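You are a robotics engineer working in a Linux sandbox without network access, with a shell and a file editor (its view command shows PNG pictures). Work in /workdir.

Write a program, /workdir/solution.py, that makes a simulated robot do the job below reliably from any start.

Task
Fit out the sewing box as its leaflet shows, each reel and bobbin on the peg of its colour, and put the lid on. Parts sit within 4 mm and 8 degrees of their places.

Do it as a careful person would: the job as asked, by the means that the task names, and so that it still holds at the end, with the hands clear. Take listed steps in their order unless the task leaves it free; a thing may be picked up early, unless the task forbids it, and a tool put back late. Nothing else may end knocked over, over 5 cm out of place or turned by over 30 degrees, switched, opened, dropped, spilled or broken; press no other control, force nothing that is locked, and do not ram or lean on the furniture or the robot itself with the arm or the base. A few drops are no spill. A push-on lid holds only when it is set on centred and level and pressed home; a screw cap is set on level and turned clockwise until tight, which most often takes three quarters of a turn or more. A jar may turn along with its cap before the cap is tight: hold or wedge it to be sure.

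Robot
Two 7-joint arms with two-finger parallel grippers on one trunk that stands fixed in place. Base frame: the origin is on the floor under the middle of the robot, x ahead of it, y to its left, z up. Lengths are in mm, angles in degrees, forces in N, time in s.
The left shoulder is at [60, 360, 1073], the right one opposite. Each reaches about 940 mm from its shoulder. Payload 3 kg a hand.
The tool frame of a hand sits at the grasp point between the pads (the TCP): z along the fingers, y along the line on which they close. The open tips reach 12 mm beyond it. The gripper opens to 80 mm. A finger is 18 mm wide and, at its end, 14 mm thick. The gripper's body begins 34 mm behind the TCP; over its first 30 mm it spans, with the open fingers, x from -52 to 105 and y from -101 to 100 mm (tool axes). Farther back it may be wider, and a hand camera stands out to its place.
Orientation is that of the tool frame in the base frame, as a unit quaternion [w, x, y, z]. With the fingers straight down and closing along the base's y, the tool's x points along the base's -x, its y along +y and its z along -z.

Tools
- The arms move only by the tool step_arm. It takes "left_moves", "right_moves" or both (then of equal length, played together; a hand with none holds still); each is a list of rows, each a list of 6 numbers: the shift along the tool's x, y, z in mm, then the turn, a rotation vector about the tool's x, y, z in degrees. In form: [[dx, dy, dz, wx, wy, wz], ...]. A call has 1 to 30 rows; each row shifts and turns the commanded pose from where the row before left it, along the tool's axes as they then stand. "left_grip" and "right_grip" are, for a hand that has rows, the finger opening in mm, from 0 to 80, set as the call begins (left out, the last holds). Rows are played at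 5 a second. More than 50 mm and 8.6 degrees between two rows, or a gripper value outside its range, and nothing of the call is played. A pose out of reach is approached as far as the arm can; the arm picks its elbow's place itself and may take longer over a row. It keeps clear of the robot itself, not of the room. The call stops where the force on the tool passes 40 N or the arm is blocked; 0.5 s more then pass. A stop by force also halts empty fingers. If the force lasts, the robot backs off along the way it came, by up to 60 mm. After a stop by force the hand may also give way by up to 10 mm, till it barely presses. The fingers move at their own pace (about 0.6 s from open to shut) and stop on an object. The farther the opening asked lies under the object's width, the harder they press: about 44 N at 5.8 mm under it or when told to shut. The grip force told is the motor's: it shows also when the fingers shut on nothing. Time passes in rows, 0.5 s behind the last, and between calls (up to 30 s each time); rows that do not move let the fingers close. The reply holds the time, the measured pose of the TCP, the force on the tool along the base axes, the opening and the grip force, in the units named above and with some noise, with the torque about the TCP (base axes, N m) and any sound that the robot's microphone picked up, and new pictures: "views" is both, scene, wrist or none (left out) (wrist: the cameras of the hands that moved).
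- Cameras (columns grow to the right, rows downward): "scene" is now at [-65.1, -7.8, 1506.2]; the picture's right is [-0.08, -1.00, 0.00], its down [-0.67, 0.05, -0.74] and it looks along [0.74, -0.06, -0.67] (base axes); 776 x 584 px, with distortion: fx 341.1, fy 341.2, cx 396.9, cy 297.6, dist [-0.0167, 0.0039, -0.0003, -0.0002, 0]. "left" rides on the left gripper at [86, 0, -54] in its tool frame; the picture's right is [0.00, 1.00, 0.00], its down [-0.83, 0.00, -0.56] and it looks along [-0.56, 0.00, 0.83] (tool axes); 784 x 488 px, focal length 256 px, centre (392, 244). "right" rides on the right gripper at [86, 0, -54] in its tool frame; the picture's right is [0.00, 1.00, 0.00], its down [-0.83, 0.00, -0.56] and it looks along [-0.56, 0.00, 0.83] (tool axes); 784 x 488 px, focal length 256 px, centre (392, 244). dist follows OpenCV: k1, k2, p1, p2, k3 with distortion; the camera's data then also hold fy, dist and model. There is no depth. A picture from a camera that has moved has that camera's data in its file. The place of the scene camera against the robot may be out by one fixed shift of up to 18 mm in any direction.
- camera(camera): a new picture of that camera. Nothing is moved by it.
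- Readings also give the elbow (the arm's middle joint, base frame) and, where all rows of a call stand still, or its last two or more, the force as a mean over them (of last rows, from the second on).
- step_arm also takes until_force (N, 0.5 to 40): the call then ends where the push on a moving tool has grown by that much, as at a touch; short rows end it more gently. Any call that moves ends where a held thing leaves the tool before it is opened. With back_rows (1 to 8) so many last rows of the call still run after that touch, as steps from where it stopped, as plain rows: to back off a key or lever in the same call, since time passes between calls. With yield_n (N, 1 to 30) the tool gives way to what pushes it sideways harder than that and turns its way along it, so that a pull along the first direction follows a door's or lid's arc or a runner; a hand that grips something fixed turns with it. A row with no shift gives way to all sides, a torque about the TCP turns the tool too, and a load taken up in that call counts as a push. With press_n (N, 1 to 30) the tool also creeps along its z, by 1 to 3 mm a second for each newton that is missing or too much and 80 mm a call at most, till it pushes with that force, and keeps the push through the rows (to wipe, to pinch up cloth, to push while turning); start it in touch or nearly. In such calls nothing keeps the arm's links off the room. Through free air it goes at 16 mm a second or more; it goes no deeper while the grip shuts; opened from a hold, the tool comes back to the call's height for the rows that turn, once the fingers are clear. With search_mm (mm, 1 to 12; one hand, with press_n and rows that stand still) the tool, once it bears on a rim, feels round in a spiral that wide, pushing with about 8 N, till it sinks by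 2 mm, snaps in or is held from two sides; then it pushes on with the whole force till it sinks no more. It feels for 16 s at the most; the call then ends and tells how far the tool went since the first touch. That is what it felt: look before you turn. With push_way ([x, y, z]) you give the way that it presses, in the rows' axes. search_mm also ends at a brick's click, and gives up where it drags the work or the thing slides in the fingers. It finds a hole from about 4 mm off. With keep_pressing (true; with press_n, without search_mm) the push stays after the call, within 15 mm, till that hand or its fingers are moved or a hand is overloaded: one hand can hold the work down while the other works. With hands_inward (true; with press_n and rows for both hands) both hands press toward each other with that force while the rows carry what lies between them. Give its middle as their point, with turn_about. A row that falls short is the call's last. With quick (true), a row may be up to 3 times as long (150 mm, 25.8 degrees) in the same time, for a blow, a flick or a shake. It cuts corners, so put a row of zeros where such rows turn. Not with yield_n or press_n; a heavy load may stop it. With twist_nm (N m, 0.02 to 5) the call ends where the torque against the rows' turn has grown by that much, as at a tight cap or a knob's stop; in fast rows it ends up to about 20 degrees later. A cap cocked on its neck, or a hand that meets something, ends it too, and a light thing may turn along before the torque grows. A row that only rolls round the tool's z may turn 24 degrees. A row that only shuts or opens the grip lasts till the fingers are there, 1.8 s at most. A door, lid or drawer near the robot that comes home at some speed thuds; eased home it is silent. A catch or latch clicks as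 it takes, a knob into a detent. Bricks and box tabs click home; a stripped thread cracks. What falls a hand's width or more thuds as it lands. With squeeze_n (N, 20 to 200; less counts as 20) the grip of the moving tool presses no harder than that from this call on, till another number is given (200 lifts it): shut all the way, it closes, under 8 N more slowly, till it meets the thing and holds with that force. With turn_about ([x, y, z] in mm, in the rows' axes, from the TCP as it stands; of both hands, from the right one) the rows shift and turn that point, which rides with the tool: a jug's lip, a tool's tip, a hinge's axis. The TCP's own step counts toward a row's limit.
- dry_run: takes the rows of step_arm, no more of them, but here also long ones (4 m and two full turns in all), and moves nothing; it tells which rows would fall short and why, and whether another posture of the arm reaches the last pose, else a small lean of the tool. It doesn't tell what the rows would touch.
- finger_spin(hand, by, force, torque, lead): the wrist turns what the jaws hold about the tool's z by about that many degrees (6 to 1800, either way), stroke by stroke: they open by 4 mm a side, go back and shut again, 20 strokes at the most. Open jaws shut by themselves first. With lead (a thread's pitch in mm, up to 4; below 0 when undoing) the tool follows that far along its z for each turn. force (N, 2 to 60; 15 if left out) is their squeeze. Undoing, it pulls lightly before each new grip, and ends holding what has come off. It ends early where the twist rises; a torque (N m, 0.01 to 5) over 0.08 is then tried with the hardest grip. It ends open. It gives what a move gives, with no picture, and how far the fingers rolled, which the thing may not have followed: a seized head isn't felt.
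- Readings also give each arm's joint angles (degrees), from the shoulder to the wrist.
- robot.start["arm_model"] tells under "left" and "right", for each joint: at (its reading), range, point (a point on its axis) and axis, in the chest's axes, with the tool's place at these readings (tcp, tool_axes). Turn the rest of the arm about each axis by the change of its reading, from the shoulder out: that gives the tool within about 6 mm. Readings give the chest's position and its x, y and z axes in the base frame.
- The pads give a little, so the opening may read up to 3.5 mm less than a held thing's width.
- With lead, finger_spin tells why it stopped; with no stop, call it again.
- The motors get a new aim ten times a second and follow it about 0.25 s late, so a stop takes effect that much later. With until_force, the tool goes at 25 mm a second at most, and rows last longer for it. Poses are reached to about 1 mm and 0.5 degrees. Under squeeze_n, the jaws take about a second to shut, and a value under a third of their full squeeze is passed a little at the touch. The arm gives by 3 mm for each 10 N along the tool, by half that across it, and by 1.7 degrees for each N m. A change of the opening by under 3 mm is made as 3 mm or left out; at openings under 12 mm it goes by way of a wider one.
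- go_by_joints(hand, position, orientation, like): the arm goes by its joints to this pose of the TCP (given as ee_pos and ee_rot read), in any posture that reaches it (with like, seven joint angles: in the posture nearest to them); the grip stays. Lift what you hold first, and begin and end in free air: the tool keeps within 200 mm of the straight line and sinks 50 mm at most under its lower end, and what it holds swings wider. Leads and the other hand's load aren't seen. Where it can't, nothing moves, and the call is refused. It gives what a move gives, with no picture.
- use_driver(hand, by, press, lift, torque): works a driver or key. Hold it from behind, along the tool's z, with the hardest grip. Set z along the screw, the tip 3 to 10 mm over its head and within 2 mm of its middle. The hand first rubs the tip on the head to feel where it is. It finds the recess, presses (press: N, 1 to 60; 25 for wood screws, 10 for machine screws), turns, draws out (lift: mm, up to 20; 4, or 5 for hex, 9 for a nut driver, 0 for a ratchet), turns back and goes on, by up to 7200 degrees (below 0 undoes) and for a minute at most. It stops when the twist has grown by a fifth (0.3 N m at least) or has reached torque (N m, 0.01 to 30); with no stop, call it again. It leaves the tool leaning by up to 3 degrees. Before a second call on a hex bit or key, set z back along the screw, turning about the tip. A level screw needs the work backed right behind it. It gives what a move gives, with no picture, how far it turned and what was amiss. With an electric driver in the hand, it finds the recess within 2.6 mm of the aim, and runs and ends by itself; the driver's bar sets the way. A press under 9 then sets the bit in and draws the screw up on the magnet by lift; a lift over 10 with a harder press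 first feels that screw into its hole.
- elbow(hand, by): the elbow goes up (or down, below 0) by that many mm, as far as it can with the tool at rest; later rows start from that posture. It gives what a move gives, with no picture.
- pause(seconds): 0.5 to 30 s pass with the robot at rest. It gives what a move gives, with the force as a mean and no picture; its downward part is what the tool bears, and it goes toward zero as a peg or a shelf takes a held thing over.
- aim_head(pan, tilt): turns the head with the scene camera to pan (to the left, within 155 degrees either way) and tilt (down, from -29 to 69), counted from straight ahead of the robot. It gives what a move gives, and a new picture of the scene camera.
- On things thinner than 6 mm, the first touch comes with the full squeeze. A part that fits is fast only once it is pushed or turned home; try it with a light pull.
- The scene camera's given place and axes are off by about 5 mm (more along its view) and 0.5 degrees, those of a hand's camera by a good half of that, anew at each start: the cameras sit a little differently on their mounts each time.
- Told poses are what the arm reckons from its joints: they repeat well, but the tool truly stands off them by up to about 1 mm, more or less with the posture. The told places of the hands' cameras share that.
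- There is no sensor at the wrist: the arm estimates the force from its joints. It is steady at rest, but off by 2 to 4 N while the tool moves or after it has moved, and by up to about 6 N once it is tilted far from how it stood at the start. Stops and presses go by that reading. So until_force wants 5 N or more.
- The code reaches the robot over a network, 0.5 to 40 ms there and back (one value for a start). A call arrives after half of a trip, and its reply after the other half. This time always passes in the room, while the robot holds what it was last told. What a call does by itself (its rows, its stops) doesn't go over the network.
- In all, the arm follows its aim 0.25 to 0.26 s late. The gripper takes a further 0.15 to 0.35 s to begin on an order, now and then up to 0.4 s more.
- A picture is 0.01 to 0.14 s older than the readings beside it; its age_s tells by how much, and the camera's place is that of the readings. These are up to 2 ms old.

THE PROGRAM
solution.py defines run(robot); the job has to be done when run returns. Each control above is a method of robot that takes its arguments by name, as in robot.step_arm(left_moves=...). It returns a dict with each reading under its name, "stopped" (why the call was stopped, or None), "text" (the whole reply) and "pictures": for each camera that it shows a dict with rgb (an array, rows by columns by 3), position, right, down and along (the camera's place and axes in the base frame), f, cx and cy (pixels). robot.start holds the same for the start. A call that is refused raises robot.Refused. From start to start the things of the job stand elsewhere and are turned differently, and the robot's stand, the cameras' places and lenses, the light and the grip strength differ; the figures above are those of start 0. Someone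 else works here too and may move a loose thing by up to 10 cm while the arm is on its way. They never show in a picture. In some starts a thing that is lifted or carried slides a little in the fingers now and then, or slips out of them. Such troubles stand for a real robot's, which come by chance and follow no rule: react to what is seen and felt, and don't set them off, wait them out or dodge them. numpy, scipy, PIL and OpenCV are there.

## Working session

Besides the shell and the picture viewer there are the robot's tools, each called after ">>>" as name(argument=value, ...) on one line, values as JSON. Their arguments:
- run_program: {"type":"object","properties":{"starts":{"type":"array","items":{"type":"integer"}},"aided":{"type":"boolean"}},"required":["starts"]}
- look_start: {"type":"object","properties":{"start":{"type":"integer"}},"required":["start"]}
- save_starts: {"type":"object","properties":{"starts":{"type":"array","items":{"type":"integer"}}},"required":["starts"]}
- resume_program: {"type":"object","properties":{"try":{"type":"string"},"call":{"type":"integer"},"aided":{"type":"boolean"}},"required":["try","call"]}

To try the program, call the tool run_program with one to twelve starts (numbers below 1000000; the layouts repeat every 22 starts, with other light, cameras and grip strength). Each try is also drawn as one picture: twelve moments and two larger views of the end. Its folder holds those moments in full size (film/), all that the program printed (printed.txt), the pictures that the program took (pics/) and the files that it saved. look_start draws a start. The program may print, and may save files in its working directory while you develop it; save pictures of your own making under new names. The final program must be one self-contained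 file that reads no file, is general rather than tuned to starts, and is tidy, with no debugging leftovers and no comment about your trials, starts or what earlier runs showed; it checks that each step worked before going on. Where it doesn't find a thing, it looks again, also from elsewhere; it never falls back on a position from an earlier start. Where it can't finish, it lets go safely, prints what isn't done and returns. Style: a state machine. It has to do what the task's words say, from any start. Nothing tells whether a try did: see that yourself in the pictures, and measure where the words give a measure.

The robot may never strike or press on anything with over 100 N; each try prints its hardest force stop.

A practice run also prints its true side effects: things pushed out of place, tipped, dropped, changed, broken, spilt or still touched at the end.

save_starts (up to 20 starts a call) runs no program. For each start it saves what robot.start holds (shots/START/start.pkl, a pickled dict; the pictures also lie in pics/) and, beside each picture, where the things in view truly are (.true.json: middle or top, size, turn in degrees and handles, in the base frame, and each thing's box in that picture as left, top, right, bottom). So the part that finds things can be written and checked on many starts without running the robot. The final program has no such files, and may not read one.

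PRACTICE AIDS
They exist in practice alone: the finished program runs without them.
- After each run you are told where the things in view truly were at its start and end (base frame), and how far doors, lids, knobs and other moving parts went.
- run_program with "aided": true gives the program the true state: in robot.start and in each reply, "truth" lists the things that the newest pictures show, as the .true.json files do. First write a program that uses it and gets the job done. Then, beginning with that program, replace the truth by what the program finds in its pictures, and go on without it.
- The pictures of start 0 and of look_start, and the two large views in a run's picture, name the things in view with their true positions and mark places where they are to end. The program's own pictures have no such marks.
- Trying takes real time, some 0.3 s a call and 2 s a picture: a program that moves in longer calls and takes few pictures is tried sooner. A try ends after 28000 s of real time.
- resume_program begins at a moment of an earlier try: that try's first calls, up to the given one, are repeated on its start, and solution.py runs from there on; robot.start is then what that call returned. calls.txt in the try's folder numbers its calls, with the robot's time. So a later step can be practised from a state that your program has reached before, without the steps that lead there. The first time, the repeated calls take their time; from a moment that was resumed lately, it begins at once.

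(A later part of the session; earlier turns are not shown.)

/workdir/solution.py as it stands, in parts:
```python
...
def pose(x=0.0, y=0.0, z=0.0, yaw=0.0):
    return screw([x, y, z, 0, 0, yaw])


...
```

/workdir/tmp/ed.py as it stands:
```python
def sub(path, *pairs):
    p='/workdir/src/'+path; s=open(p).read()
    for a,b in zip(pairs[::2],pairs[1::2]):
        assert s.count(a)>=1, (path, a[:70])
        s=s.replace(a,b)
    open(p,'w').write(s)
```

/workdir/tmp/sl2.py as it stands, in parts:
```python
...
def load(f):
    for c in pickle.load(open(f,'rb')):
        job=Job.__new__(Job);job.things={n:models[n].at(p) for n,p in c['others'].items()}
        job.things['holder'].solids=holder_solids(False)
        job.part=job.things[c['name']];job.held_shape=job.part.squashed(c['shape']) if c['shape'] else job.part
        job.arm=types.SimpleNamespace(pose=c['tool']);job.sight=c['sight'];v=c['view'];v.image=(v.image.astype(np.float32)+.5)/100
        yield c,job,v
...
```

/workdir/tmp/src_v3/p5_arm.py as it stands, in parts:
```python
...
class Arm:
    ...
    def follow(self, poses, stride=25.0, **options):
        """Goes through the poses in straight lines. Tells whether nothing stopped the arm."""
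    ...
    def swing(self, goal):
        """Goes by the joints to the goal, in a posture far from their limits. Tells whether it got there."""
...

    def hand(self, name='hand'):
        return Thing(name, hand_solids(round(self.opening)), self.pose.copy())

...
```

```bash
cd /workdir; sed -n 331,613p src/p7*.py
```

```text
    def survey(self):
        for self.arm in self.arms:
            self.arm.swing(self.arm.home)
            self.travel(self.arm.home, 80)
        self.arm, views = None, []
        for arm in self.arms:
            views += self.look_around(arm, SURVEY)
            arm.calibrate(views[-len(SURVEY):])
        missing = self.find_all(views)
        if missing:
            for arm in self.arms[::-1]:
                views += self.look_around(arm, SECOND_SURVEY)
            missing = self.find_all(views)
        if missing:
            return self.give_up(f'not found: {", ".join(missing)}')
        self.box_start = self.things['box'].place
        self.map_ground()
        return self.choose

    def choose(self):
        name = self.next_step()
        if name is None:
            return self.finish
        all_upright = all(thing.upright for thing in self.others())
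        if 'thimble' not in self.fitted and all_upright and self.tries['draw'] < 5 and self.room_to_draw()[0] >= 6:
            return self.draw_box
        self.tries[name] += 1
        if self.tries[name] > TRIES:
            return self.give_up(f'the {name} would not go in')
        self.part, self.step = self.things[name], self.steps[name]
        self.receiver, self.plan = self.things[self.step.receiver], self.plan_fitting(self.part)
        return self.approach if self.plan else self.make_way

    def make_way(self):
        """No one grip takes the part to its place: first moves it, or what is in its way."""
        wanted = self.part
        for self.part, self.step, self.plan in self.remedies(wanted):
            self.tries[self.part.name, wanted.name] += 1
            self.receiver = None
            return self.approach
        return self.give_up(f'no grip takes the {wanted.name} to its place')

    def draw_box(self):
        """Hooks the fingers behind the front wall and draws the box closer, so that the hands reach all of it."""
        self.tries['draw'] += 1
        box, distance, points = self.things['box'], self.room_to_draw()[0], hand_skin(30)
        hooks = np.array([tool_pose((-45, 0, LIP_TOP + 5), yaw, tilt) for yaw in (0, 180) for tilt in range(-20, 21, 5)])
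        costs = np.abs(angles_of(hooks)[1]) / 5
        for things, shift in ((self.others(), 0), (self.others(*self.assembly()), distance + 10)):
            reliefs = {margin: relief(things, self.ground, margin) for margin in MARGINS}
            costs = costs + rate_poses(pose(-shift) @ box.pose @ hooks, self.arms, reliefs, points)[0]
        if np.isinf(costs.min()):
            return self.choose
        arm, k = np.unravel_index(costs.argmin(), costs.shape)
        fingers = apply(hooks[k], points)
        play = fingers[fingers[:, 2] < LIP_TOP, 0].min() + INSIDE[0]
        self.use(self.arms[arm])
        self.travel(raised(box.pose @ hooks[k], 70), 30)
        view = self.look()
        if not self.locate(box, [view], 2, 1):
            self.locate_box(box, [view])
        elif self.move(box.pose @ hooks[k], until_force=8):
            start = self.arm.pose
            self.move(pose(-distance - play) @ start, stride=4, until_force=20)
            for thing in self.assembly():
                thing.pose = pose(min(self.arm.pose[0, 3] - start[0, 3] + play, 0)) @ thing.pose
            self.move(pose(4) @ self.arm.pose)
        self.move(raised(self.arm.pose, 80))
        self.locate(box, [self.look()], 3, 1)
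        return self.choose

    def approach(self):
        """Comes down on the part, and looks twice on the way."""
        part, hold = self.part, self.plan.hold
        part.pose = self.plan.start
        self.use(self.plan.arm)
        self.travel(raised(part.pose @ hold, 80), self.plan.opening)
        views = [self.look()]
        if not self.locate(part, views, 3):
            return self.back_off
        above = np.clip(part.corners()[:, 2].max() + 16 - (part.pose @ hold)[2, 3], 10, 35)
        if not self.move(raised(part.pose @ hold, above), until_force=10):
            return self.back_off
        views.append(self.look())
        if presence(part, views[1:], self.others()) < 0.4 or not self.locate(part, views, 1, 1):
            return self.back_off
        self.move(raised(part.pose @ hold, above - 3))
        self.move(part.pose @ hold, stride=3, until_force=8)
        if norm(self.arm.pose[:3, 3] - (part.pose @ hold)[:3, 3]) > 3:
            return self.back_off
        return self.grasp if self.step.width else self.drag

    def drag(self):
        """Presses on the part and draws it along."""
        arm, part, goal = self.arm, self.part, self.plan.goal
        self.move(raised(arm.pose, -10), stride=1, until_force=5)
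        self.move(*[arm.aim] * 8, goal @ inverse(self.plan.start) @ arm.aim, stride=1.5, press_n=5)
        arm.aim = arm.pose.copy()
        self.move(raised(arm.pose, 20), stride=4)
        self.move(raised(arm.pose, 60), opening=80)
        part.pose = goal
        return self.check

    def back_off(self):
        self.hold = None
        self.move(raised(self.arm.pose, 60), stride=10)
        return self.lay_down if self.offered else self.search_again

    def grasp(self):
        part, arm = self.part, self.arm
        arm.grip(0, squeeze_n=20 if self.step.soft else 200)
        if not self.holding():
            arm.grip(self.plan.opening)
            return self.back_off
        if self.offered:
            giver = self.offered.arm
            giver.grip(40)
            giver.follow([giver.pose @ pose(z=-110)], stride=15)
            giver.swing(giver.home)
            self.offered = None
            del self.things[giver.side]
        view, across = self.look(), arm.pose[:3, 1]
        part.pose = pose(*across * (across @ (arm.pose[:3, 3] - (part.pose @ self.plan.hold)[:3, 3]))) @ part.pose
        self.held_shape = part.squashed((arm.opening + 1) / self.step.width) if self.step.soft else part
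        fit(self.held_shape, [view], self.others(), [(*0.4 * across, 0, 0, 0), *part.freedoms(0.3)], 1, arm.pose[:3, 3])
        self.plan.start = part.pose = self.held_shape.pose
        self.hold, self.sight = inverse(part.pose) @ arm.pose, self.sight_in_hand(view, part.pose)
        self.lifted.add(part.name)
        self.seat = inverse(self.receiver.pose) @ self.plan.goal if self.receiver else None
        return self.offer if self.plan.goal[2, 3] > self.table + 150 else self.carry

    def offer(self):
        """Holds a divider that lay flat up on its edge, for the other hand to take."""
        arm, part = self.arm, self.part
        self.move(raised(arm.pose, 15), stride=4)
        self.move(raised(arm.pose, self.plan.goal[2, 3] - arm.pose[2, 3]))
        there = arm.swing(self.plan.goal @ self.plan.hold)
        self.mind_part()
        self.things[arm.side] = arm.hand(arm.side)
        self.offered, self.plan = self.plan, self.plan_taking(part, self.things[arm.side]) if there else None
        self.hold, self.step, self.receiver = None, self.steps[part.name], self.things['box']
        if not self.plan:
            return self.lay_down
        self.arm = self.plan.arm
        return self.approach

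    def lay_down(self):
        """The other hand could not take the divider: it goes back to where it lay."""
        self.plan, self.offered = self.offered, None
        self.use(self.plan.arm)
        del self.things[self.arm.side]
        self.arm.swing(self.arm.home)
        self.part.pose = self.plan.start
        self.travel(raised(self.part.pose @ self.plan.hold, 3))
        self.arm.grip(self.plan.opening)
        return self.back_off

    def carry(self):
        self.move(raised(self.arm.pose, 15), stride=4)
        self.travel(self.tool_at(0, 0, self.entry() + 40))
        self.tries['insert'] = 0
        return self.align

    def align(self):
        """Looks from two heights, and brings the part just over its place."""
        self.move(self.tool_at(0, 0, self.entry() + 40), stride=10, until_force=10)
        views = [self.look()]
        self.follow_slide(views[0])
        if self.receiver and not self.locate_box(self.receiver, views):
            return self.put_back
        if norm((self.tool_at(0, 0, 0) - self.arm.pose)[:2, 3]) > 15:
            return self.carry
        self.move(self.tool_at(0, 0, self.entry() + 8), stride=10, until_force=10)
        views.append(self.look())
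        self.follow_slide(views[1])
        if self.receiver and not self.step.press:
            self.locate(self.receiver, views, 0.7, 1)
        return self.insert

    def insert(self):
        """Lowers the part by feel. Where it catches, aims again, each time a little to another side."""
        arm, entry, fall = self.arm, self.entry(), self.plan.fall
        nudge = pose(*apply(pose(yaw=angles_of(arm.pose)[0]), (*NUDGES[self.tries['insert']], 0)))
        lead = self.receiver and self.step.lead or ((0, 0, entry + 3), (0, 0, max(entry - 10, fall)))
        way = [nudge @ self.tool_at(*mark) for mark in (*lead, (0, 0, fall))]
        self.move(way[0])
        if self.move(*way[1:-1], stride=1.3, until_force=8):
            self.move(way[-1], stride=2.5, until_force=8)
        self.tries['insert'] += 1
        shortfall = arm.pose[2, 3] - way[-1][2, 3]
        if shortfall < 2.4 + 0.4 * self.tries['insert'] or not self.receiver and self.tries['insert'] > 2:
            return self.release
        self.move(raised(arm.pose, way[0][2, 3] + 5 - arm.pose[2, 3]), stride=3)
        return self.align if self.tries['insert'] < len(NUDGES) else self.put_back

    def put_back(self):
        """The part will not go in as it is held: takes it back to where it stood, for a new grip."""
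        self.receiver, self.plan.goal, self.plan.fall = None, self.plan.start, 0.0
        return self.carry

    def release(self):
        arm = self.arm
        if self.receiver and self.step.press:
            self.move(raised(arm.pose, -9), stride=1.2, until_force=self.step.press)
            self.move(raised(arm.pose, 0.5))
        self.part.pose = self.tool_at(0, 0, 0) @ inverse(self.hold)
        self.hold = None
        arm.grip(self.plan.opening)
        self.move(raised(arm.pose, 30), stride=5)
        self.move(raised(arm.pose, 45), opening=80)
        return self.check

    def check(self):
        views = [self.look()]
        if norm(self.part.place - self.part.at(self.seat_of(self.part)).place) < 20:
            return self.accept if self.sits(self.part, views) else self.search_again
        return self.choose if self.locate(self.part, views, 2) else self.search_again

    def accept(self):
        self.part.pose = self.seat_of(self.part)
        self.fitted.append(self.part.name)
        return self.choose

    def search_again(self):
        """The part is not where it was thought to be: looks around there, then all over the table."""
        part, spot = self.part, self.part.place
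        arm = self.arms[int(spot[1] < 0)] if abs(spot[1]) > 100 else self.arm
        x, y = np.clip(spot[0], 600, 750), spot[1] * arm.sign
        views = self.look_around(arm, [(x + dx, y + dy, 900, yaw) for dx, dy, yaw in CLOSE_SURVEY])
        for thing in self.others(part, *self.assembly()[1:]):
            if norm(thing.place - spot) < 130 and not self.locate(thing, nearest_views(views, thing.place), 2):
                if thing.name in self.steps:
                    self.find_again(thing.name, views)
        for viewpoints in (SURVEY, SECOND_SURVEY, None):
            if self.due(part) and self.sits(part, nearest_views(views, self.seat_of(part)[:3, 3])):
                return self.accept
            if self.find_again(part.name, views):
                self.map_ground()
                return self.choose
            for arm in self.arms if viewpoints else ():
                views += self.look_around(arm, viewpoints)
        return self.give_up(f'not found: {part.name}')

    def retreat(self):
        """Something unforeseen has stopped the arm: lifts the hand clear, and begins the step anew."""
        self.tries['retreat'] += 1
        if self.tries['retreat'] > 4 or self.extent is None:
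            return self.give_up('the arm is hindered')
        self.move(raised(self.arm.pose, 50), stride=10)
        if self.offered:
            return self.lay_down
        return self.choose if self.hold is None else self.put_back

    def give_up(self, reason):
        print(f'Stopped, {reason}. Not done: {", ".join(name for name in self.steps if name not in self.fitted)}.')
        return self.finish

    def finish(self):
        """Sets down whatever is still held, and takes the hand away."""
        arm = self.arm
        if self.hold is not None:
            self.hold = None
            with contextlib.suppress(Hindered):
                self.move(raised(arm.pose, self.table + 12 - arm.pose[2, 3]), stride=5, until_force=6)
            arm.grip(self.plan.opening)
            self.move(raised(arm.pose, 60), stride=10)
        self.travel(arm.home, 80)

    def advance(self, state):
        """Runs a state and gives the next one, which is a recovery if the state is cut short."""
        try:
            return state()
        except Slipped:
            return self.back_off
        except (Hindered, self.arms[0].robot.Refused):
            return None if state == self.finish else self.retreat


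def run(robot):
    job = Job(robot)
    state = job.survey
    while state:
        state = job.advance(state)
```

>>> resume_program(try="018_start55", call=194, aided=true)

```text
start 55: the program ran to its end; ended at 410 s after 5 calls; force stops 0; side effects: sb short1 is still touched; picture: runs/020_start55/film.png
truly, at the start (base frame, mm): long divider middle [681.0, 267.0, 755.0], turned -103.0 degrees; short divider middle [615.0, 283.0, 755.0], turned -103.0 degrees; short divider middle [648.0, 275.0, 755.0], turned -103.0 degrees; peg rack middle [638.0, 23.0, 773.0], turned -83.0 degrees; cotton reel middle [703.0, -289.0, 758.0], turned 110.0 degrees; plastic bobbin middle [594.0, -259.0, 746.0], turned 105.0 degrees; cotton reel middle [659.0, -146.0, 758.0], turned 92.0 degrees; plastic bobbin middle [729.0, -429.0, 746.0], turned 79.0 degrees; cotton reel middle [719.0, -384.0, 758.0], turned 117.0 degrees; plastic bobbin middle [613.0, -214.0, 746.0], turned 124.0 degrees; cotton reel middle [583.0, -170.0, 758.0], turned 93.0 degrees; plastic bobbin middle [706.0, -338.0, 746.0], turned 54.0 degrees; brass thimble middle [689.0, -228.0, 751.0], turned 66.0 degrees; needle case middle [807.0, -371.0, 768.0], turned 57.0 degrees; felt pincushion middle [869.0, -320.0, 758.0], turned -78.0 degrees; round tape measure middle [797.0, -207.0, 750.0], turned -98.0 degrees
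truly, at the end (base frame, mm): long divider middle [777.0, -10.0, 759.0], turned -90.0 degrees; short divider middle [615.0, 283.0, 755.0], turned -103.0 degrees; short divider middle [585.0, -65.0, 978.0], turned -90.0 degrees; peg rack middle [638.0, 23.0, 773.0], turned -83.0 degrees; cotton reel middle [703.0, -289.0, 758.0], turned 110.0 degrees; plastic bobbin middle [594.0, -259.0, 746.0], turned 105.0 degrees; cotton reel middle [659.0, -146.0, 758.0], turned 92.0 degrees; plastic bobbin middle [729.0, -429.0, 746.0], turned 79.0 degrees; cotton reel middle [719.0, -384.0, 758.0], turned 117.0 degrees; plastic bobbin middle [613.0, -214.0, 746.0], turned 124.0 degrees; cotton reel middle [583.0, -170.0, 758.0], turned 93.0 degrees; plastic bobbin middle [706.0, -338.0, 746.0], turned 54.0 degrees; brass thimble middle [689.0, -228.0, 751.0], turned 66.0 degrees; needle case middle [807.0, -371.0, 768.0], turned 57.0 degrees; felt pincushion middle [869.0, -320.0, 758.0], turned -78.0 degrees; round tape measure middle [797.0, -207.0, 750.0], turned -98.0 degrees
[ 586. -100.  989.] 21.1 [  7.  12.  20. 116.  -5.  53. -60.]
 ok [-28.  32.  56. 123. 137.  45. -87.] 21.1
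 ok [-21.  17.  50. 116. -16.  54. -52.] 21.1
 refused it found no way there; nothing moved
 refused it found no way there; nothing moved
 ok [-21.  17.  50. 116. -16.  54. -52.] 21.1
```

```bash
cd /workdir; python3 -c "
import pickle,glob,numpy as np
f=sorted(glob.glob('shots/*/start.pkl'))[0]
s=pickle.load(open(f,'rb'))
for side in ('left','right'):
    m=s['arm_model'][side]
    print(side, m.keys() if hasattr(m,'keys') else len(m))
    print({k:v for k,v in m.items() if k!='joints'} if hasattr(m,'keys') else '')
    print(m['joints'][6] if 'joints' in m else m)
"; cat tmp/build.sh; cat tmp/devtail.py; cat tmp/ev.sh; cat tmp/rp.py
```

```text
left dict_keys(['at', 'range', 'point', 'axis', 'slides', 'tcp', 'tool_axes'])
{'at': [19.16, -4.83, 4.78, 122.64, 0.5, 62.23, 23.64], 'range': [[-164.0, 164.0], [-99.0, 99.0], [-164.0, 164.0], [6.0, 174.0], [-164.0, 164.0], [-33.0, 179.0], [-209.0, 119.0]], 'point': [[60.0, 360.0, 0.0], [60.0, 360.0, 0.0], [34.9, 368.7, 314.9], [110.0, 335.3, 321.8], [455.9, 182.7, 215.5], [455.9, 182.7, 215.5], [536.4, 147.3, 108.4]], 'axis': [[0.0, 0.0, -1.0], [0.3282, 0.9446, 0.0], [0.0796, -0.0276, -0.9964], [0.4056, 0.914, 0.007], [-0.8097, 0.3557, 0.4668], [0.4019, 0.9157, -0.0007], [0.0011, 0.0002, 1.0]], 'slides': [False, False, False, False, False, False, False], 'tcp': [536.3, 147.3, 8.4], 'tool_axes': [[-1.0, 0.0009, 0.0011], [0.0009, 1.0, -0.0002], [-0.0011, -0.0002, -1.0]]}
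{'at': [19.16, -4.83, 4.78, 122.64, 0.5, 62.23, 23.64], 'range': [[-164.0, 164.0], [-99.0, 99.0], [-164.0, 164.0], [6.0, 174.0], [-164.0, 164.0], [-33.0, 179.0], [-209.0, 119.0]], 'point': [[60.0, 360.0, 0.0], [60.0, 360.0, 0.0], [34.9, 368.7, 314.9], [110.0, 335.3, 321.8], [455.9, 182.7, 215.5], [455.9, 182.7, 215.5], [536.4, 147.3, 108.4]], 'axis': [[0.0, 0.0, -1.0], [0.3282, 0.9446, 0.0], [0.0796, -0.0276, -0.9964], [0.4056, 0.914, 0.007], [-0.8097, 0.3557, 0.4668], [0.4019, 0.9157, -0.0007], [0.0011, 0.0002, 1.0]], 'slides': [False, False, False, False, False, False, False], 'tcp': [536.3, 147.3, 8.4], 'tool_axes': [[-1.0, 0.0009, 0.0011], [0.0009, 1.0, -0.0002], [-0.0011, -0.0002, -1.0]]}
right dict_keys(['at', 'range', 'point', 'axis', 'slides', 'tcp', 'tool_axes'])
{'at': [-1.3, -18.0, 0.47, 147.44, 0.25, 50.49, -0.99], 'range': [[-164.0, 164.0], [-99.0, 99.0], [-164.0, 164.0], [6.0, 174.0], [-164.0, 164.0], [-33.0, 179.0], [-209.0, 119.0]], 'point': [[60.0, -360.0, 0.0], [60.0, -360.0, 0.0], [-37.6, -357.8, 300.5], [40.8, -358.9, 326.0], [389.7, -364.5, 145.8], [389.7, -364.5, 145.8], [477.9, -366.0, 38.9]], 'axis': [[0.0, 0.0, 1.0], [0.0227, 0.9997, 0.0], [-0.309, 0.007, 0.951], [0.0149, 0.9999, -0.0025], [0.7722, -0.0131, -0.6352], [0.0177, 0.9998, 0.0009], [0.0013, 0.0009, -1.0]], 'slides': [False, False, False, False, False, False, False], 'tcp': [478.0, -365.9, -61.1], 'tool_axes': [[-1.0, 0.0004, -0.0013], [0.0004, 1.0, 0.0009], [0.0013, 0.0009, -1.0]]}
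{'at': [-1.3, -18.0, 0.47, 147.44, 0.25, 50.49, -0.99], 'range': [[-164.0, 164.0], [-99.0, 99.0], [-164.0, 164.0], [6.0, 174.0], [-164.0, 164.0], [-33.0, 179.0], [-209.0, 119.0]], 'point': [[60.0, -360.0, 0.0], [60.0, -360.0, 0.0], [-37.6, -357.8, 300.5], [40.8, -358.9, 326.0], [389.7, -364.5, 145.8], [389.7, -364.5, 145.8], [477.9, -366.0, 38.9]], 'axis': [[0.0, 0.0, 1.0], [0.0227, 0.9997, 0.0], [-0.309, 0.007, 0.951], [0.0149, 0.9999, -0.0025], [0.7722, -0.0131, -0.6352], [0.0177, 0.9998, 0.0009], [0.0013, 0.0009, -1.0]], 'slides': [False, False, False, False, False, False, False], 'tcp': [478.0, -365.9, -61.1], 'tool_axes': [[-1.0, 0.0004, -0.0013], [0.0004, 1.0, 0.0009], [0.0013, 0.0009, -1.0]]}
#!/bin/bash
cd /workdir; cat src/p[0-9]_*.py > tmp/sol.py; cat tmp/sol.py tmp/devtail.py > tmp/soldev.py
[ "$1" = dev ] && sed "s/^_CFG = {}/_CFG = dict($2)/" tmp/soldev.py > solution.py
[ "$1" = final ] && cp tmp/sol.py solution.py
python -m py_compile tmp/soldev.py


# ================= development only
import pickle as _pk, time as _time, traceback as _tb, os as _os
np.set_printoptions(precision=2, suppress=True, linewidth=220)
_CFG = {}
_LOG = [None]
def log(*a):
    if _LOG[0]: print(*a, file=_LOG[0], flush=True)
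def _six(T): return np.r_[T[:3, 3], rotation_of(T)]
_fit = fit
_QUIET = [0]
def fit(thing, views, others, freedoms, span=1.0, pivot=None):
    b = thing.pose.copy(); s = _fit(thing, views, others, freedoms, span, pivot)
    if not _QUIET[0]:
        log('    fit', thing.name, [getattr(v, 'k', None) for v in views], 'sup %.2f' % s, 'at', thing.pose[:3, 3], 'd', thing.pose[:3, 3] - b[:3, 3], rotation_of(thing.pose @ inverse(b)))
    return s
_search = search
def search(thing, views, others, *a, **k):
    _QUIET[0] += 1; t0 = _time.process_time()
    try: r = _search(thing, views, others, *a, **k)
    finally: _QUIET[0] -= 1
    log('    search', thing.name, a[1:], None if r[1] is None else (r[1][:3, 3].round(1), round(yaw_of(r[1])), round(lean_of(r[1]))), '%.2f' % r[0], '%.0fs' % (_time.process_time() - t0))
    return r
_presence = presence
def presence(thing, views, others, rivals=()):
    p = _presence(thing, views, others, rivals)
    if not _QUIET[0] and p < 0.7: log('    presence', thing.name, '%.2f' % p)
    return p
_fs = Job.follow_slide
def _fs2(self, view):
    h = self.hold.copy(); s0 = self.sight[0]; _QUIET[0] += 1
    try: _fs(self, view)
    finally: _QUIET[0] -= 1
    if not np.allclose(h, self.hold): log('    SLIDE', _six(h @ inverse(self.hold)), '%.2f > %.2f' % (s0, self.sight[0]))
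Job.follow_slide = _fs2
_look = Arm.look
_VIEWS = {}
def _look2(self):
    v = _look(self); v.k = self.robot.n
    if getattr(self.robot, 'replay', False): _VIEWS[v.k] = v
    return v
Arm.look = _look2
class _Rec:
    def __init__(s, robot):
        s.r = robot; s.start = robot.start; s.Refused = robot.Refused; s.n = 0; s.armed = 0; s.watch = None; s.told = set(); s.dice = np.random.default_rng(int(robot.start['pictures']['scene']['rgb'].sum()) + _CFG.get('seed', 0)); s.f = open('calls.pkl', 'wb'); s.dump('start', {}, robot.start)
    def dump(s, name, kw, r):
        d = dict(r); d['pictures'] = {k: {**p, 'rgb': cv2.imencode('.png', p['rgb'])[1]} for k, p in r.get('pictures', {}).items()}
        _pk.dump((name, kw, d), s.f); s.f.flush()
    def __getattr__(s, name):
        def call(**kw):
            h = 'left' if 'left_moves' in kw else 'right'; rows = kw.get(h + '_moves', [])
            if s.armed and name == 'step_arm' and len(rows) >= 9 and 'until_force' not in kw:
                k = int(s.dice.integers(2, len(rows) - 1)); w, s.armed = s.armed, 0
                s.r.step_arm(**{h + '_moves': rows[:k]})
                s.r.step_arm(**{h + '_moves': (rows[k:k + 1] + [STILL] * 2), h + '_grip': min(w + 8, 80)})
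                r = dict(s.r.step_arm(**{h + '_moves': [STILL] * 5, h + '_grip': 0})); r['stopped'] = 'STAGED: the held thing left the tool'
            else: r = getattr(s.r, name)(**kw)
            s.n += 1; s.dump(name, kw, r); _logcall(s.n, name, kw, r)
            for t in r.get('truth', []) if s.watch else []:
                if s.watch in t['name'] and t.get('tilt') and str(t) not in s.told: s.told.add(str(t)); log('    TRUTH', t['name'], t['centre'], t['yaw'], 'tilt', t['tilt'])
            return r
        return call
def _logcall(n, name, kw, r):
    h = 'left' if 'left_moves' in kw else 'right'
    if 'right_ee_pos' not in r: log('  #%d' % n, name, r['text'][:200]); return
    o = {k: v for k, v in kw.items() if 'moves' not in k}
    extra = ' OUT_OF_REACH' if 'out of reach' in r['text'] else ''
    if 'search_mm' in kw or r.get('sound') or 'heard' in r['text']: extra += ' TEXT ' + r['text'][:260].replace('\n', '|')
    log('  #%d' % n, h[0], len(kw.get(h + '_moves', [])), o or '', 't%.0f' % r['t'], r[h + '_ee_pos'], 'F', r[h + '_contact_force'], 'o', r[h + '_opening'], ('STOP ' + r['stopped'][:60]) if r['stopped'] else '', extra)
def _drive(job, hook=None):
    state = job.survey
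    while state:
        log('STATE', state.__name__, job.part.name if job.part else '')
        if state.__name__ == 'approach':
            p = job.plan; log('    plan', p.arm.side, 'cost %.1f' % p.cost, 'fall %.1f' % p.fall, 'pick', np.array(angles_of(p.start @ p.hold)), '%.0f' % p.arm.stretch(p.start @ p.hold), 'place', np.array(angles_of(p.goal @ p.hold)), '%.0f' % p.arm.stretch(p.goal @ p.hold), 'hold', p.hold[:3, 3], 'open', p.opening, 'to', job.receiver.name if job.receiver else p.goal[:3, 3])
        if hook: hook(job, state.__name__)
        state = job.advance(state)
    log('END', len(job.fitted), {k: v for k, v in job.tries.items() if v > 1})
_DROPPED = set()
def _stage(job, state):
    rec = job.arms[0].robot
    if state == 'choose' and _CFG.get('last') in job.fitted + list(_SKIPPED): job.steps = {k: v for k, v in job.steps.items() if k in job.fitted}
    if state == 'carry' and job.receiver and job.part.name not in _DROPPED and any(w in job.part.name for w in _CFG.get('drop', ())):
        _DROPPED.add(job.part.name); rec.armed = job.step.width; rec.watch = job.part.name.split()[-1]
    if state == 'align': rec.armed = 0
    if state == 'insert' and job.receiver and job.step.loose and _CFG.get('off') and job.part.name not in _DROPPED:
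        _DROPPED.add(job.part.name); d = rec.dice.uniform(-6, 6, 2); job.seat = pose(*d) @ job.seat @ pose(yaw=rec.dice.uniform(-25, 25)); log('    STAGED offset', d)
_SKIPPED = set()
_give_up = Job.give_up
def _give_up2(self, reason):
    name = self.next_step(); log('FAILED', name, reason)
    if not _CFG or name is None or self.extent is None or name in ('rack', 'long divider') or self.hold is not None or self.offered: return _give_up(self, reason)
    gone = {name, name.replace('reel', 'bobbin')}; _SKIPPED.update(gone)
    self.steps = {k: v for k, v in self.steps.items() if k not in gone}
    return self.choose
Job.give_up = _give_up2
def run(robot):
    _LOG[0] = open('log.txt', 'w')
    try: _drive(Job(_Rec(robot)), _stage if _CFG else None)
    except Exception: log(_tb.format_exc()); print('CRASH', _tb.format_exc()[-300:])
#!/bin/bash
# ev.sh run start [from-pattern [nlines]] : events
grep "STATE \(search\|make_way\|accept\|put_back\|offer\|lay_down\|drag\|retreat\|back_off\)\|plan \|    search .* (0,\? \|    search .* ()\|STAGED\|left the tool\|TRUTH\|FAILED\|OUT_OF\|Error\|SLIDE" /workdir/runs/$1_start$2/log.txt | awk '/STAGED|left the tool/{on=1} on' | awk '/TRUTH/{if(t==$2$3)next; t=$2$3} /STATE/{t=""} {print}' | sed "s/array//; s/  */ /g; s/\[ /[/g; s/ \]/]/g; s/ F \[.*STOP/ /; s/STATE //; s/: the held.*//; s/fall 0.0 //" | awk -v p="${3:-.}" '$0~p{on=1} on' | head -${4:-60} | cut -c1-125
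import sys,pickle,glob,time
sys.path.insert(0,'/workdir/tmp')
import soldev
from soldev import *
from dev import draw,sheet
def calls(d,rgb=True):
    f=open(d+'/calls.pkl','rb');C=[]
    while True:
        try: c=pickle.load(f)
        except EOFError: break
        C.append(c)
    return C
def unpack(r):
    r=dict(r);r['pictures']={k:{**p,'rgb':cv2.imdecode(p['rgb'],1)} for k,p in r['pictures'].items()};return r
class Done(Exception): pass
class Fake:
    replay=True
    class Refused(Exception): pass
    def __init__(s,d,stop=10**9):
        s.C=calls(d);s.start=unpack(s.C[0][2]);s.n=0;s.stop=stop
    def __getattr__(s,name):
        def call(**kw):
            if s.n+1>=len(s.C) or s.n>=s.stop: raise Done
            s.n+=1;n,k,r=s.C[s.n]
            if n!=name or set(k)!=set(kw): print('DIVERGED at',s.n);raise Done
            soldev._logcall(s.n,name,kw,r)
            return unpack(r)
        return call
def rundir(k,s): return f'/workdir/runs/{k:03d}_start{s}'
def replay(d,stop=10**9,hook=None,verbose=False):
    soldev._LOG[0]=sys.stdout if verbose else None
    job=Job(Fake(d,stop))
    try: soldev._drive(job,hook)
    except Done: pass
    return job
V=soldev._VIEWS
```

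```bash
cd /workdir/tmp; cat > e1.py <<'EOF'
from ed import sub
sub('p5_arm.py', '''    def hand(self, name='hand'):''', '''    def roll_over(self):
        """Rolls the wrist by half a turn, the way that it has room to."""
        quarter = pose(yaw=90 * self.sign * np.sign(self.joints[6] + 45.01))
        return self.follow([self.pose @ quarter, self.pose @ quarter @ quarter])

    def reach_out(self, offer):
        """Goes to an offering pose, if need be by way of the other one. Tells whether it got there."""
        return self.swing(offer) or self.swing(offer @ pose(yaw=180)) and self.roll_over()

    def withdraw(self):
        """Goes home from an offering pose."""
        if not (self.swing(self.home) or self.roll_over() and self.swing(self.home)):
            raise Hindered

    def hand(self, name='hand'):''')
sub('p7_job.py', '''            giver.swing(giver.home)
''', '''            giver.withdraw()
''', '''there = arm.swing(self.plan.goal @ self.plan.hold)''', '''there = arm.reach_out(self.plan.goal @ self.plan.hold)''',
'''        del self.things[self.arm.side]
        self.arm.swing(self.arm.home)
''', '''        del self.things[self.arm.side]
        self.arm.withdraw()
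''')
EOF
python e1.py && ./build.sh dev "drop=('reel','bobbin','needle','thimble','pincushion','tape','tin','lid')" && grep -n "^_CFG" ../solution.py
```

```text
1650:_CFG = dict(drop=('reel','bobbin','needle','thimble','pincushion','tape','tin','lid'))
```

>>> run_program(starts=[59,60,61,62], aided=true)

```text
start 59: the program did not end by itself; ended at 986 s after 486 calls; force stops 0; side effects: none; picture: runs/021_start59/film.png
truly, at the start (base frame, mm): long divider middle [656.0, 188.0, 755.0], turned -82.0 degrees; short divider middle [588.0, 179.0, 755.0], turned -82.0 degrees; short divider middle [622.0, 184.0, 755.0], turned -82.0 degrees; peg rack middle [647.0, -136.0, 773.0], turned -62.0 degrees; cotton reel middle [591.0, -292.0, 758.0], turned 78.0 degrees; plastic bobbin middle [693.0, -422.0, 746.0], turned 109.0 degrees; cotton reel middle [700.0, -286.0, 758.0], turned 99.0 degrees; plastic bobbin middle [632.0, -458.0, 746.0], turned 95.0 degrees; cotton reel middle [690.0, -469.0, 758.0], turned 79.0 degrees; plastic bobbin middle [645.0, -342.0, 746.0], turned 123.0 degrees; cotton reel middle [690.0, -372.0, 758.0], turned 90.0 degrees; plastic bobbin middle [747.0, -410.0, 746.0], turned 87.0 degrees; brass thimble middle [854.0, -342.0, 751.0], turned 83.0 degrees; needle case middle [785.0, -419.0, 768.0], turned 74.0 degrees; felt pincushion middle [864.0, -401.0, 758.0], turned -75.0 degrees; round tape measure middle [778.0, -294.0, 750.0], turned -62.0 degrees
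truly, at the end (base frame, mm): long divider middle [779.0, -111.0, 759.0], turned -90.0 degrees; short divider middle [746.0, -150.0, 759.0], turned 0.0 degrees; short divider middle [746.0, -73.0, 759.0], turned 0.0 degrees; peg rack middle [811.0, -111.0, 781.0], turned -90.0 degrees; cotton reel middle [721.0, -169.0, 760.0], turned 94.0 degrees; plastic bobbin middle [693.0, -422.0, 746.0], turned 109.0 degrees; cotton reel middle [811.0, -80.0, 780.0], turned 76.0 degrees; plastic bobbin middle [810.0, -79.0, 804.0], turned 103.0 degrees; cotton reel middle [811.0, -143.0, 780.0], turned 165.0 degrees; plastic bobbin middle [645.0, -342.0, 746.0], turned 123.0 degrees; cotton reel middle [752.0, -181.0, 760.0], turned 6.0 degrees; plastic bobbin middle [747.0, -410.0, 746.0], turned 87.0 degrees; brass thimble middle [854.0, -342.0, 751.0], turned 83.0 degrees; needle case middle [785.0, -419.0, 768.0], turned 74.0 degrees; felt pincushion middle [864.0, -401.0, 758.0], turned -75.0 degrees; round tape measure middle [624.0, -111.0, 750.0], turned -62.0 degrees

start 60: the program ran to its end; ended at 1577 s after 753 calls; force stops 0; side effects: none; picture: runs/021_start60/film.png
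truly, at the start (base frame, mm): long divider middle [667.0, 286.0, 755.0], turned -80.0 degrees; short divider middle [600.0, 274.0, 755.0], turned -80.0 degrees; short divider middle [634.0, 280.0, 755.0], turned -80.0 degrees; peg rack middle [612.0, -6.0, 773.0], turned -98.0 degrees; cotton reel middle [735.0, -290.0, 758.0], turned 75.0 degrees; plastic bobbin middle [641.0, -256.0, 746.0], turned 111.0 degrees; cotton reel middle [679.0, -85.0, 758.0], turned 112.0 degrees; plastic bobbin middle [631.0, -345.0, 746.0], turned 77.0 degrees; cotton reel middle [716.0, -368.0, 758.0], turned 60.0 degrees; plastic bobbin middle [739.0, -168.0, 746.0], turned 101.0 degrees; cotton reel middle [683.0, -213.0, 758.0], turned 103.0 degrees; plastic bobbin middle [764.0, -336.0, 746.0], turned 107.0 degrees; brass thimble middle [696.0, -162.0, 751.0], turned 126.0 degrees; needle case middle [836.0, -285.0, 768.0], turned 73.0 degrees; felt pincushion middle [852.0, -344.0, 758.0], turned -95.0 degrees; round tape measure middle [812.0, -221.0, 750.0], turned -81.0 degrees
truly, at the end (base frame, mm): long divider middle [782.0, -8.0, 759.0], turned -90.0 degrees; short divider middle [750.0, -47.0, 759.0], turned 1.0 degrees; short divider middle [749.0, 30.0, 759.0], turned 1.0 degrees; peg rack middle [814.0, -8.0, 781.0], turned -89.0 degrees; cotton reel middle [813.0, 56.0, 780.0], turned 109.0 degrees; plastic bobbin middle [726.0, -92.0, 754.0], turned 147.0 degrees; cotton reel middle [718.0, -12.0, 760.0], turned 0.0 degrees; plastic bobbin middle [631.0, -345.0, 746.0], turned 77.0 degrees; cotton reel middle [814.0, -39.0, 780.0], turned 111.0 degrees; plastic bobbin middle [733.0, -112.0, 758.0], turned 93.0 degrees; cotton reel middle [814.0, -71.0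, 780.0], turned 68.0 degrees; plastic bobbin middle [815.0, -72.0, 804.0], turned 84.0 degrees; brass thimble middle [740.0, 67.0, 757.0], turned 159.0 degrees; needle case middle [816.0, -100.0, 781.0], turned 113.0 degrees; felt pincushion middle [848.0, -203.0, 765.0], turned 133.0 degrees; round tape measure middle [747.0, -15.0, 769.0], turned -79.0 degrees

start 61: the program did not end by itself; ended at 1372 s after 704 calls; force stops 0; side effects: none; picture: runs/021_start61/film.png
truly, at the start (base frame, mm): long divider middle [702.0, 255.0, 755.0], turned -73.0 degrees; short divider middle [636.0, 235.0, 755.0], turned -73.0 degrees; short divider middle [669.0, 245.0, 755.0], turned -73.0 degrees; peg rack middle [646.0, -40.0, 773.0], turned -104.0 degrees; cotton reel middle [702.0, -282.0, 758.0], turned 98.0 degrees; plastic bobbin middle [590.0, -222.0, 746.0], turned 109.0 degrees; cotton reel middle [749.0, -160.0, 758.0], turned 90.0 degrees; plastic bobbin middle [764.0, -423.0, 746.0], turned 60.0 degrees; cotton reel middle [585.0, -277.0, 758.0], turned 58.0 degrees; plastic bobbin middle [630.0, -212.0, 746.0], turned 78.0 degrees; cotton reel middle [720.0, -208.0, 758.0], turned 99.0 degrees; plastic bobbin middle [640.0, -354.0, 746.0], turned 68.0 degrees; brass thimble middle [681.0, -200.0, 751.0], turned 98.0 degrees; needle case middle [726.0, -327.0, 768.0], turned 93.0 degrees; felt pincushion middle [873.0, -319.0, 758.0], turned -131.0 degrees; round tape measure middle [786.0, -225.0, 750.0], turned -91.0 degrees
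truly, at the end (base frame, mm): long divider middle [775.0, -9.0, 759.0], turned -90.0 degrees; short divider middle [742.0, -47.0, 759.0], turned 0.0 degrees; short divider middle [742.0, 30.0, 759.0], turned 0.0 degrees; peg rack middle [807.0, -8.0, 781.0], turned -90.0 degrees; cotton reel middle [807.0, 56.0, 780.0], turned -9.0 degrees; plastic bobbin middle [798.0, 41.0, 804.0], turned 81.0 degrees; cotton reel middle [808.0, 24.0, 780.0], turned 21.0 degrees; plastic bobbin middle [764.0, -423.0, 746.0], turned 60.0 degrees; cotton reel middle [808.0, -40.0, 780.0], turned 64.0 degrees; plastic bobbin middle [758.0, -87.0, 754.0], turned 79.0 degrees; cotton reel middle [807.0, -72.0, 780.0], turned 168.0 degrees; plastic bobbin middle [807.0, -72.0, 804.0], turned 58.0 degrees; brass thimble middle [681.0, -200.0, 751.0], turned 98.0 degrees; needle case middle [620.0, -9.0, 748.0], turned 90.0 degrees; felt pincushion middle [873.0, -319.0, 758.0], turned -131.0 degrees; round tape measure middle [786.0, -225.0, 750.0], turned -91.0 degrees

start 62: the program ran to its end; ended at 1725 s after 820 calls; force stops 1, the hardest at 40 N; side effects: none; picture: runs/021_start62/film.png
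truly, at the start (base frame, mm): long divider middle [695.0, 240.0, 755.0], turned -74.0 degrees; short divider middle [630.0, 222.0, 755.0], turned -74.0 degrees; short divider middle [663.0, 231.0, 755.0], turned -74.0 degrees; peg rack middle [647.0, -40.0, 773.0], turned -88.0 degrees; cotton reel middle [718.0, -294.0, 758.0], turned 77.0 degrees; plastic bobbin middle [581.0, -246.0, 746.0], turned 85.0 degrees; cotton reel middle [677.0, -181.0, 758.0], turned 87.0 degrees; plastic bobbin middle [726.0, -434.0, 746.0], turned 76.0 degrees; cotton reel middle [678.0, -399.0, 758.0], turned 101.0 degrees; plastic bobbin middle [634.0, -237.0, 746.0], turned 63.0 degrees; cotton reel middle [769.0, -165.0, 758.0], turned 100.0 degrees; plastic bobbin middle [673.0, -283.0, 746.0], turned 73.0 degrees; brass thimble middle [788.0, -307.0, 751.0], turned 94.0 degrees; needle case middle [717.0, -353.0, 768.0], turned 111.0 degrees; felt pincushion middle [862.0, -332.0, 758.0], turned -126.0 degrees; round tape measure middle [778.0, -227.0, 750.0], turned -104.0 degrees
truly, at the end (base frame, mm): long divider middle [776.0, -9.0, 759.0], turned -90.0 degrees; short divider middle [743.0, -48.0, 759.0], turned 0.0 degrees; short divider middle [744.0, 29.0, 759.0], turned 0.0 degrees; peg rack middle [808.0, -11.0, 781.0], turned -90.0 degrees; cotton reel middle [808.0, 53.0, 780.0], turned -132.0 degrees; plastic bobbin middle [808.0, 53.0, 804.0], turned 113.0 degrees; cotton reel middle [735.0, -11.0, 760.0], turned -158.0 degrees; plastic bobbin middle [726.0, -434.0, 746.0], turned 76.0 degrees; cotton reel middle [808.0, -43.0, 780.0], turned 119.0 degrees; plastic bobbin middle [808.0, -42.0, 804.0], turned 62.0 degrees; cotton reel middle [808.0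, -75.0, 780.0], turned 1.0 degrees; plastic bobbin middle [808.0, -75.0, 804.0], turned 84.0 degrees; brass thimble middle [808.0, 85.0, 787.0], turned 88.0 degrees; needle case middle [808.0, -107.0, 780.0], turned -15.0 degrees; felt pincushion middle [737.0, 68.0, 766.0], turned -103.0 degrees; round tape measure middle [758.0, -213.0, 750.0], turned 97.0 degrees
```

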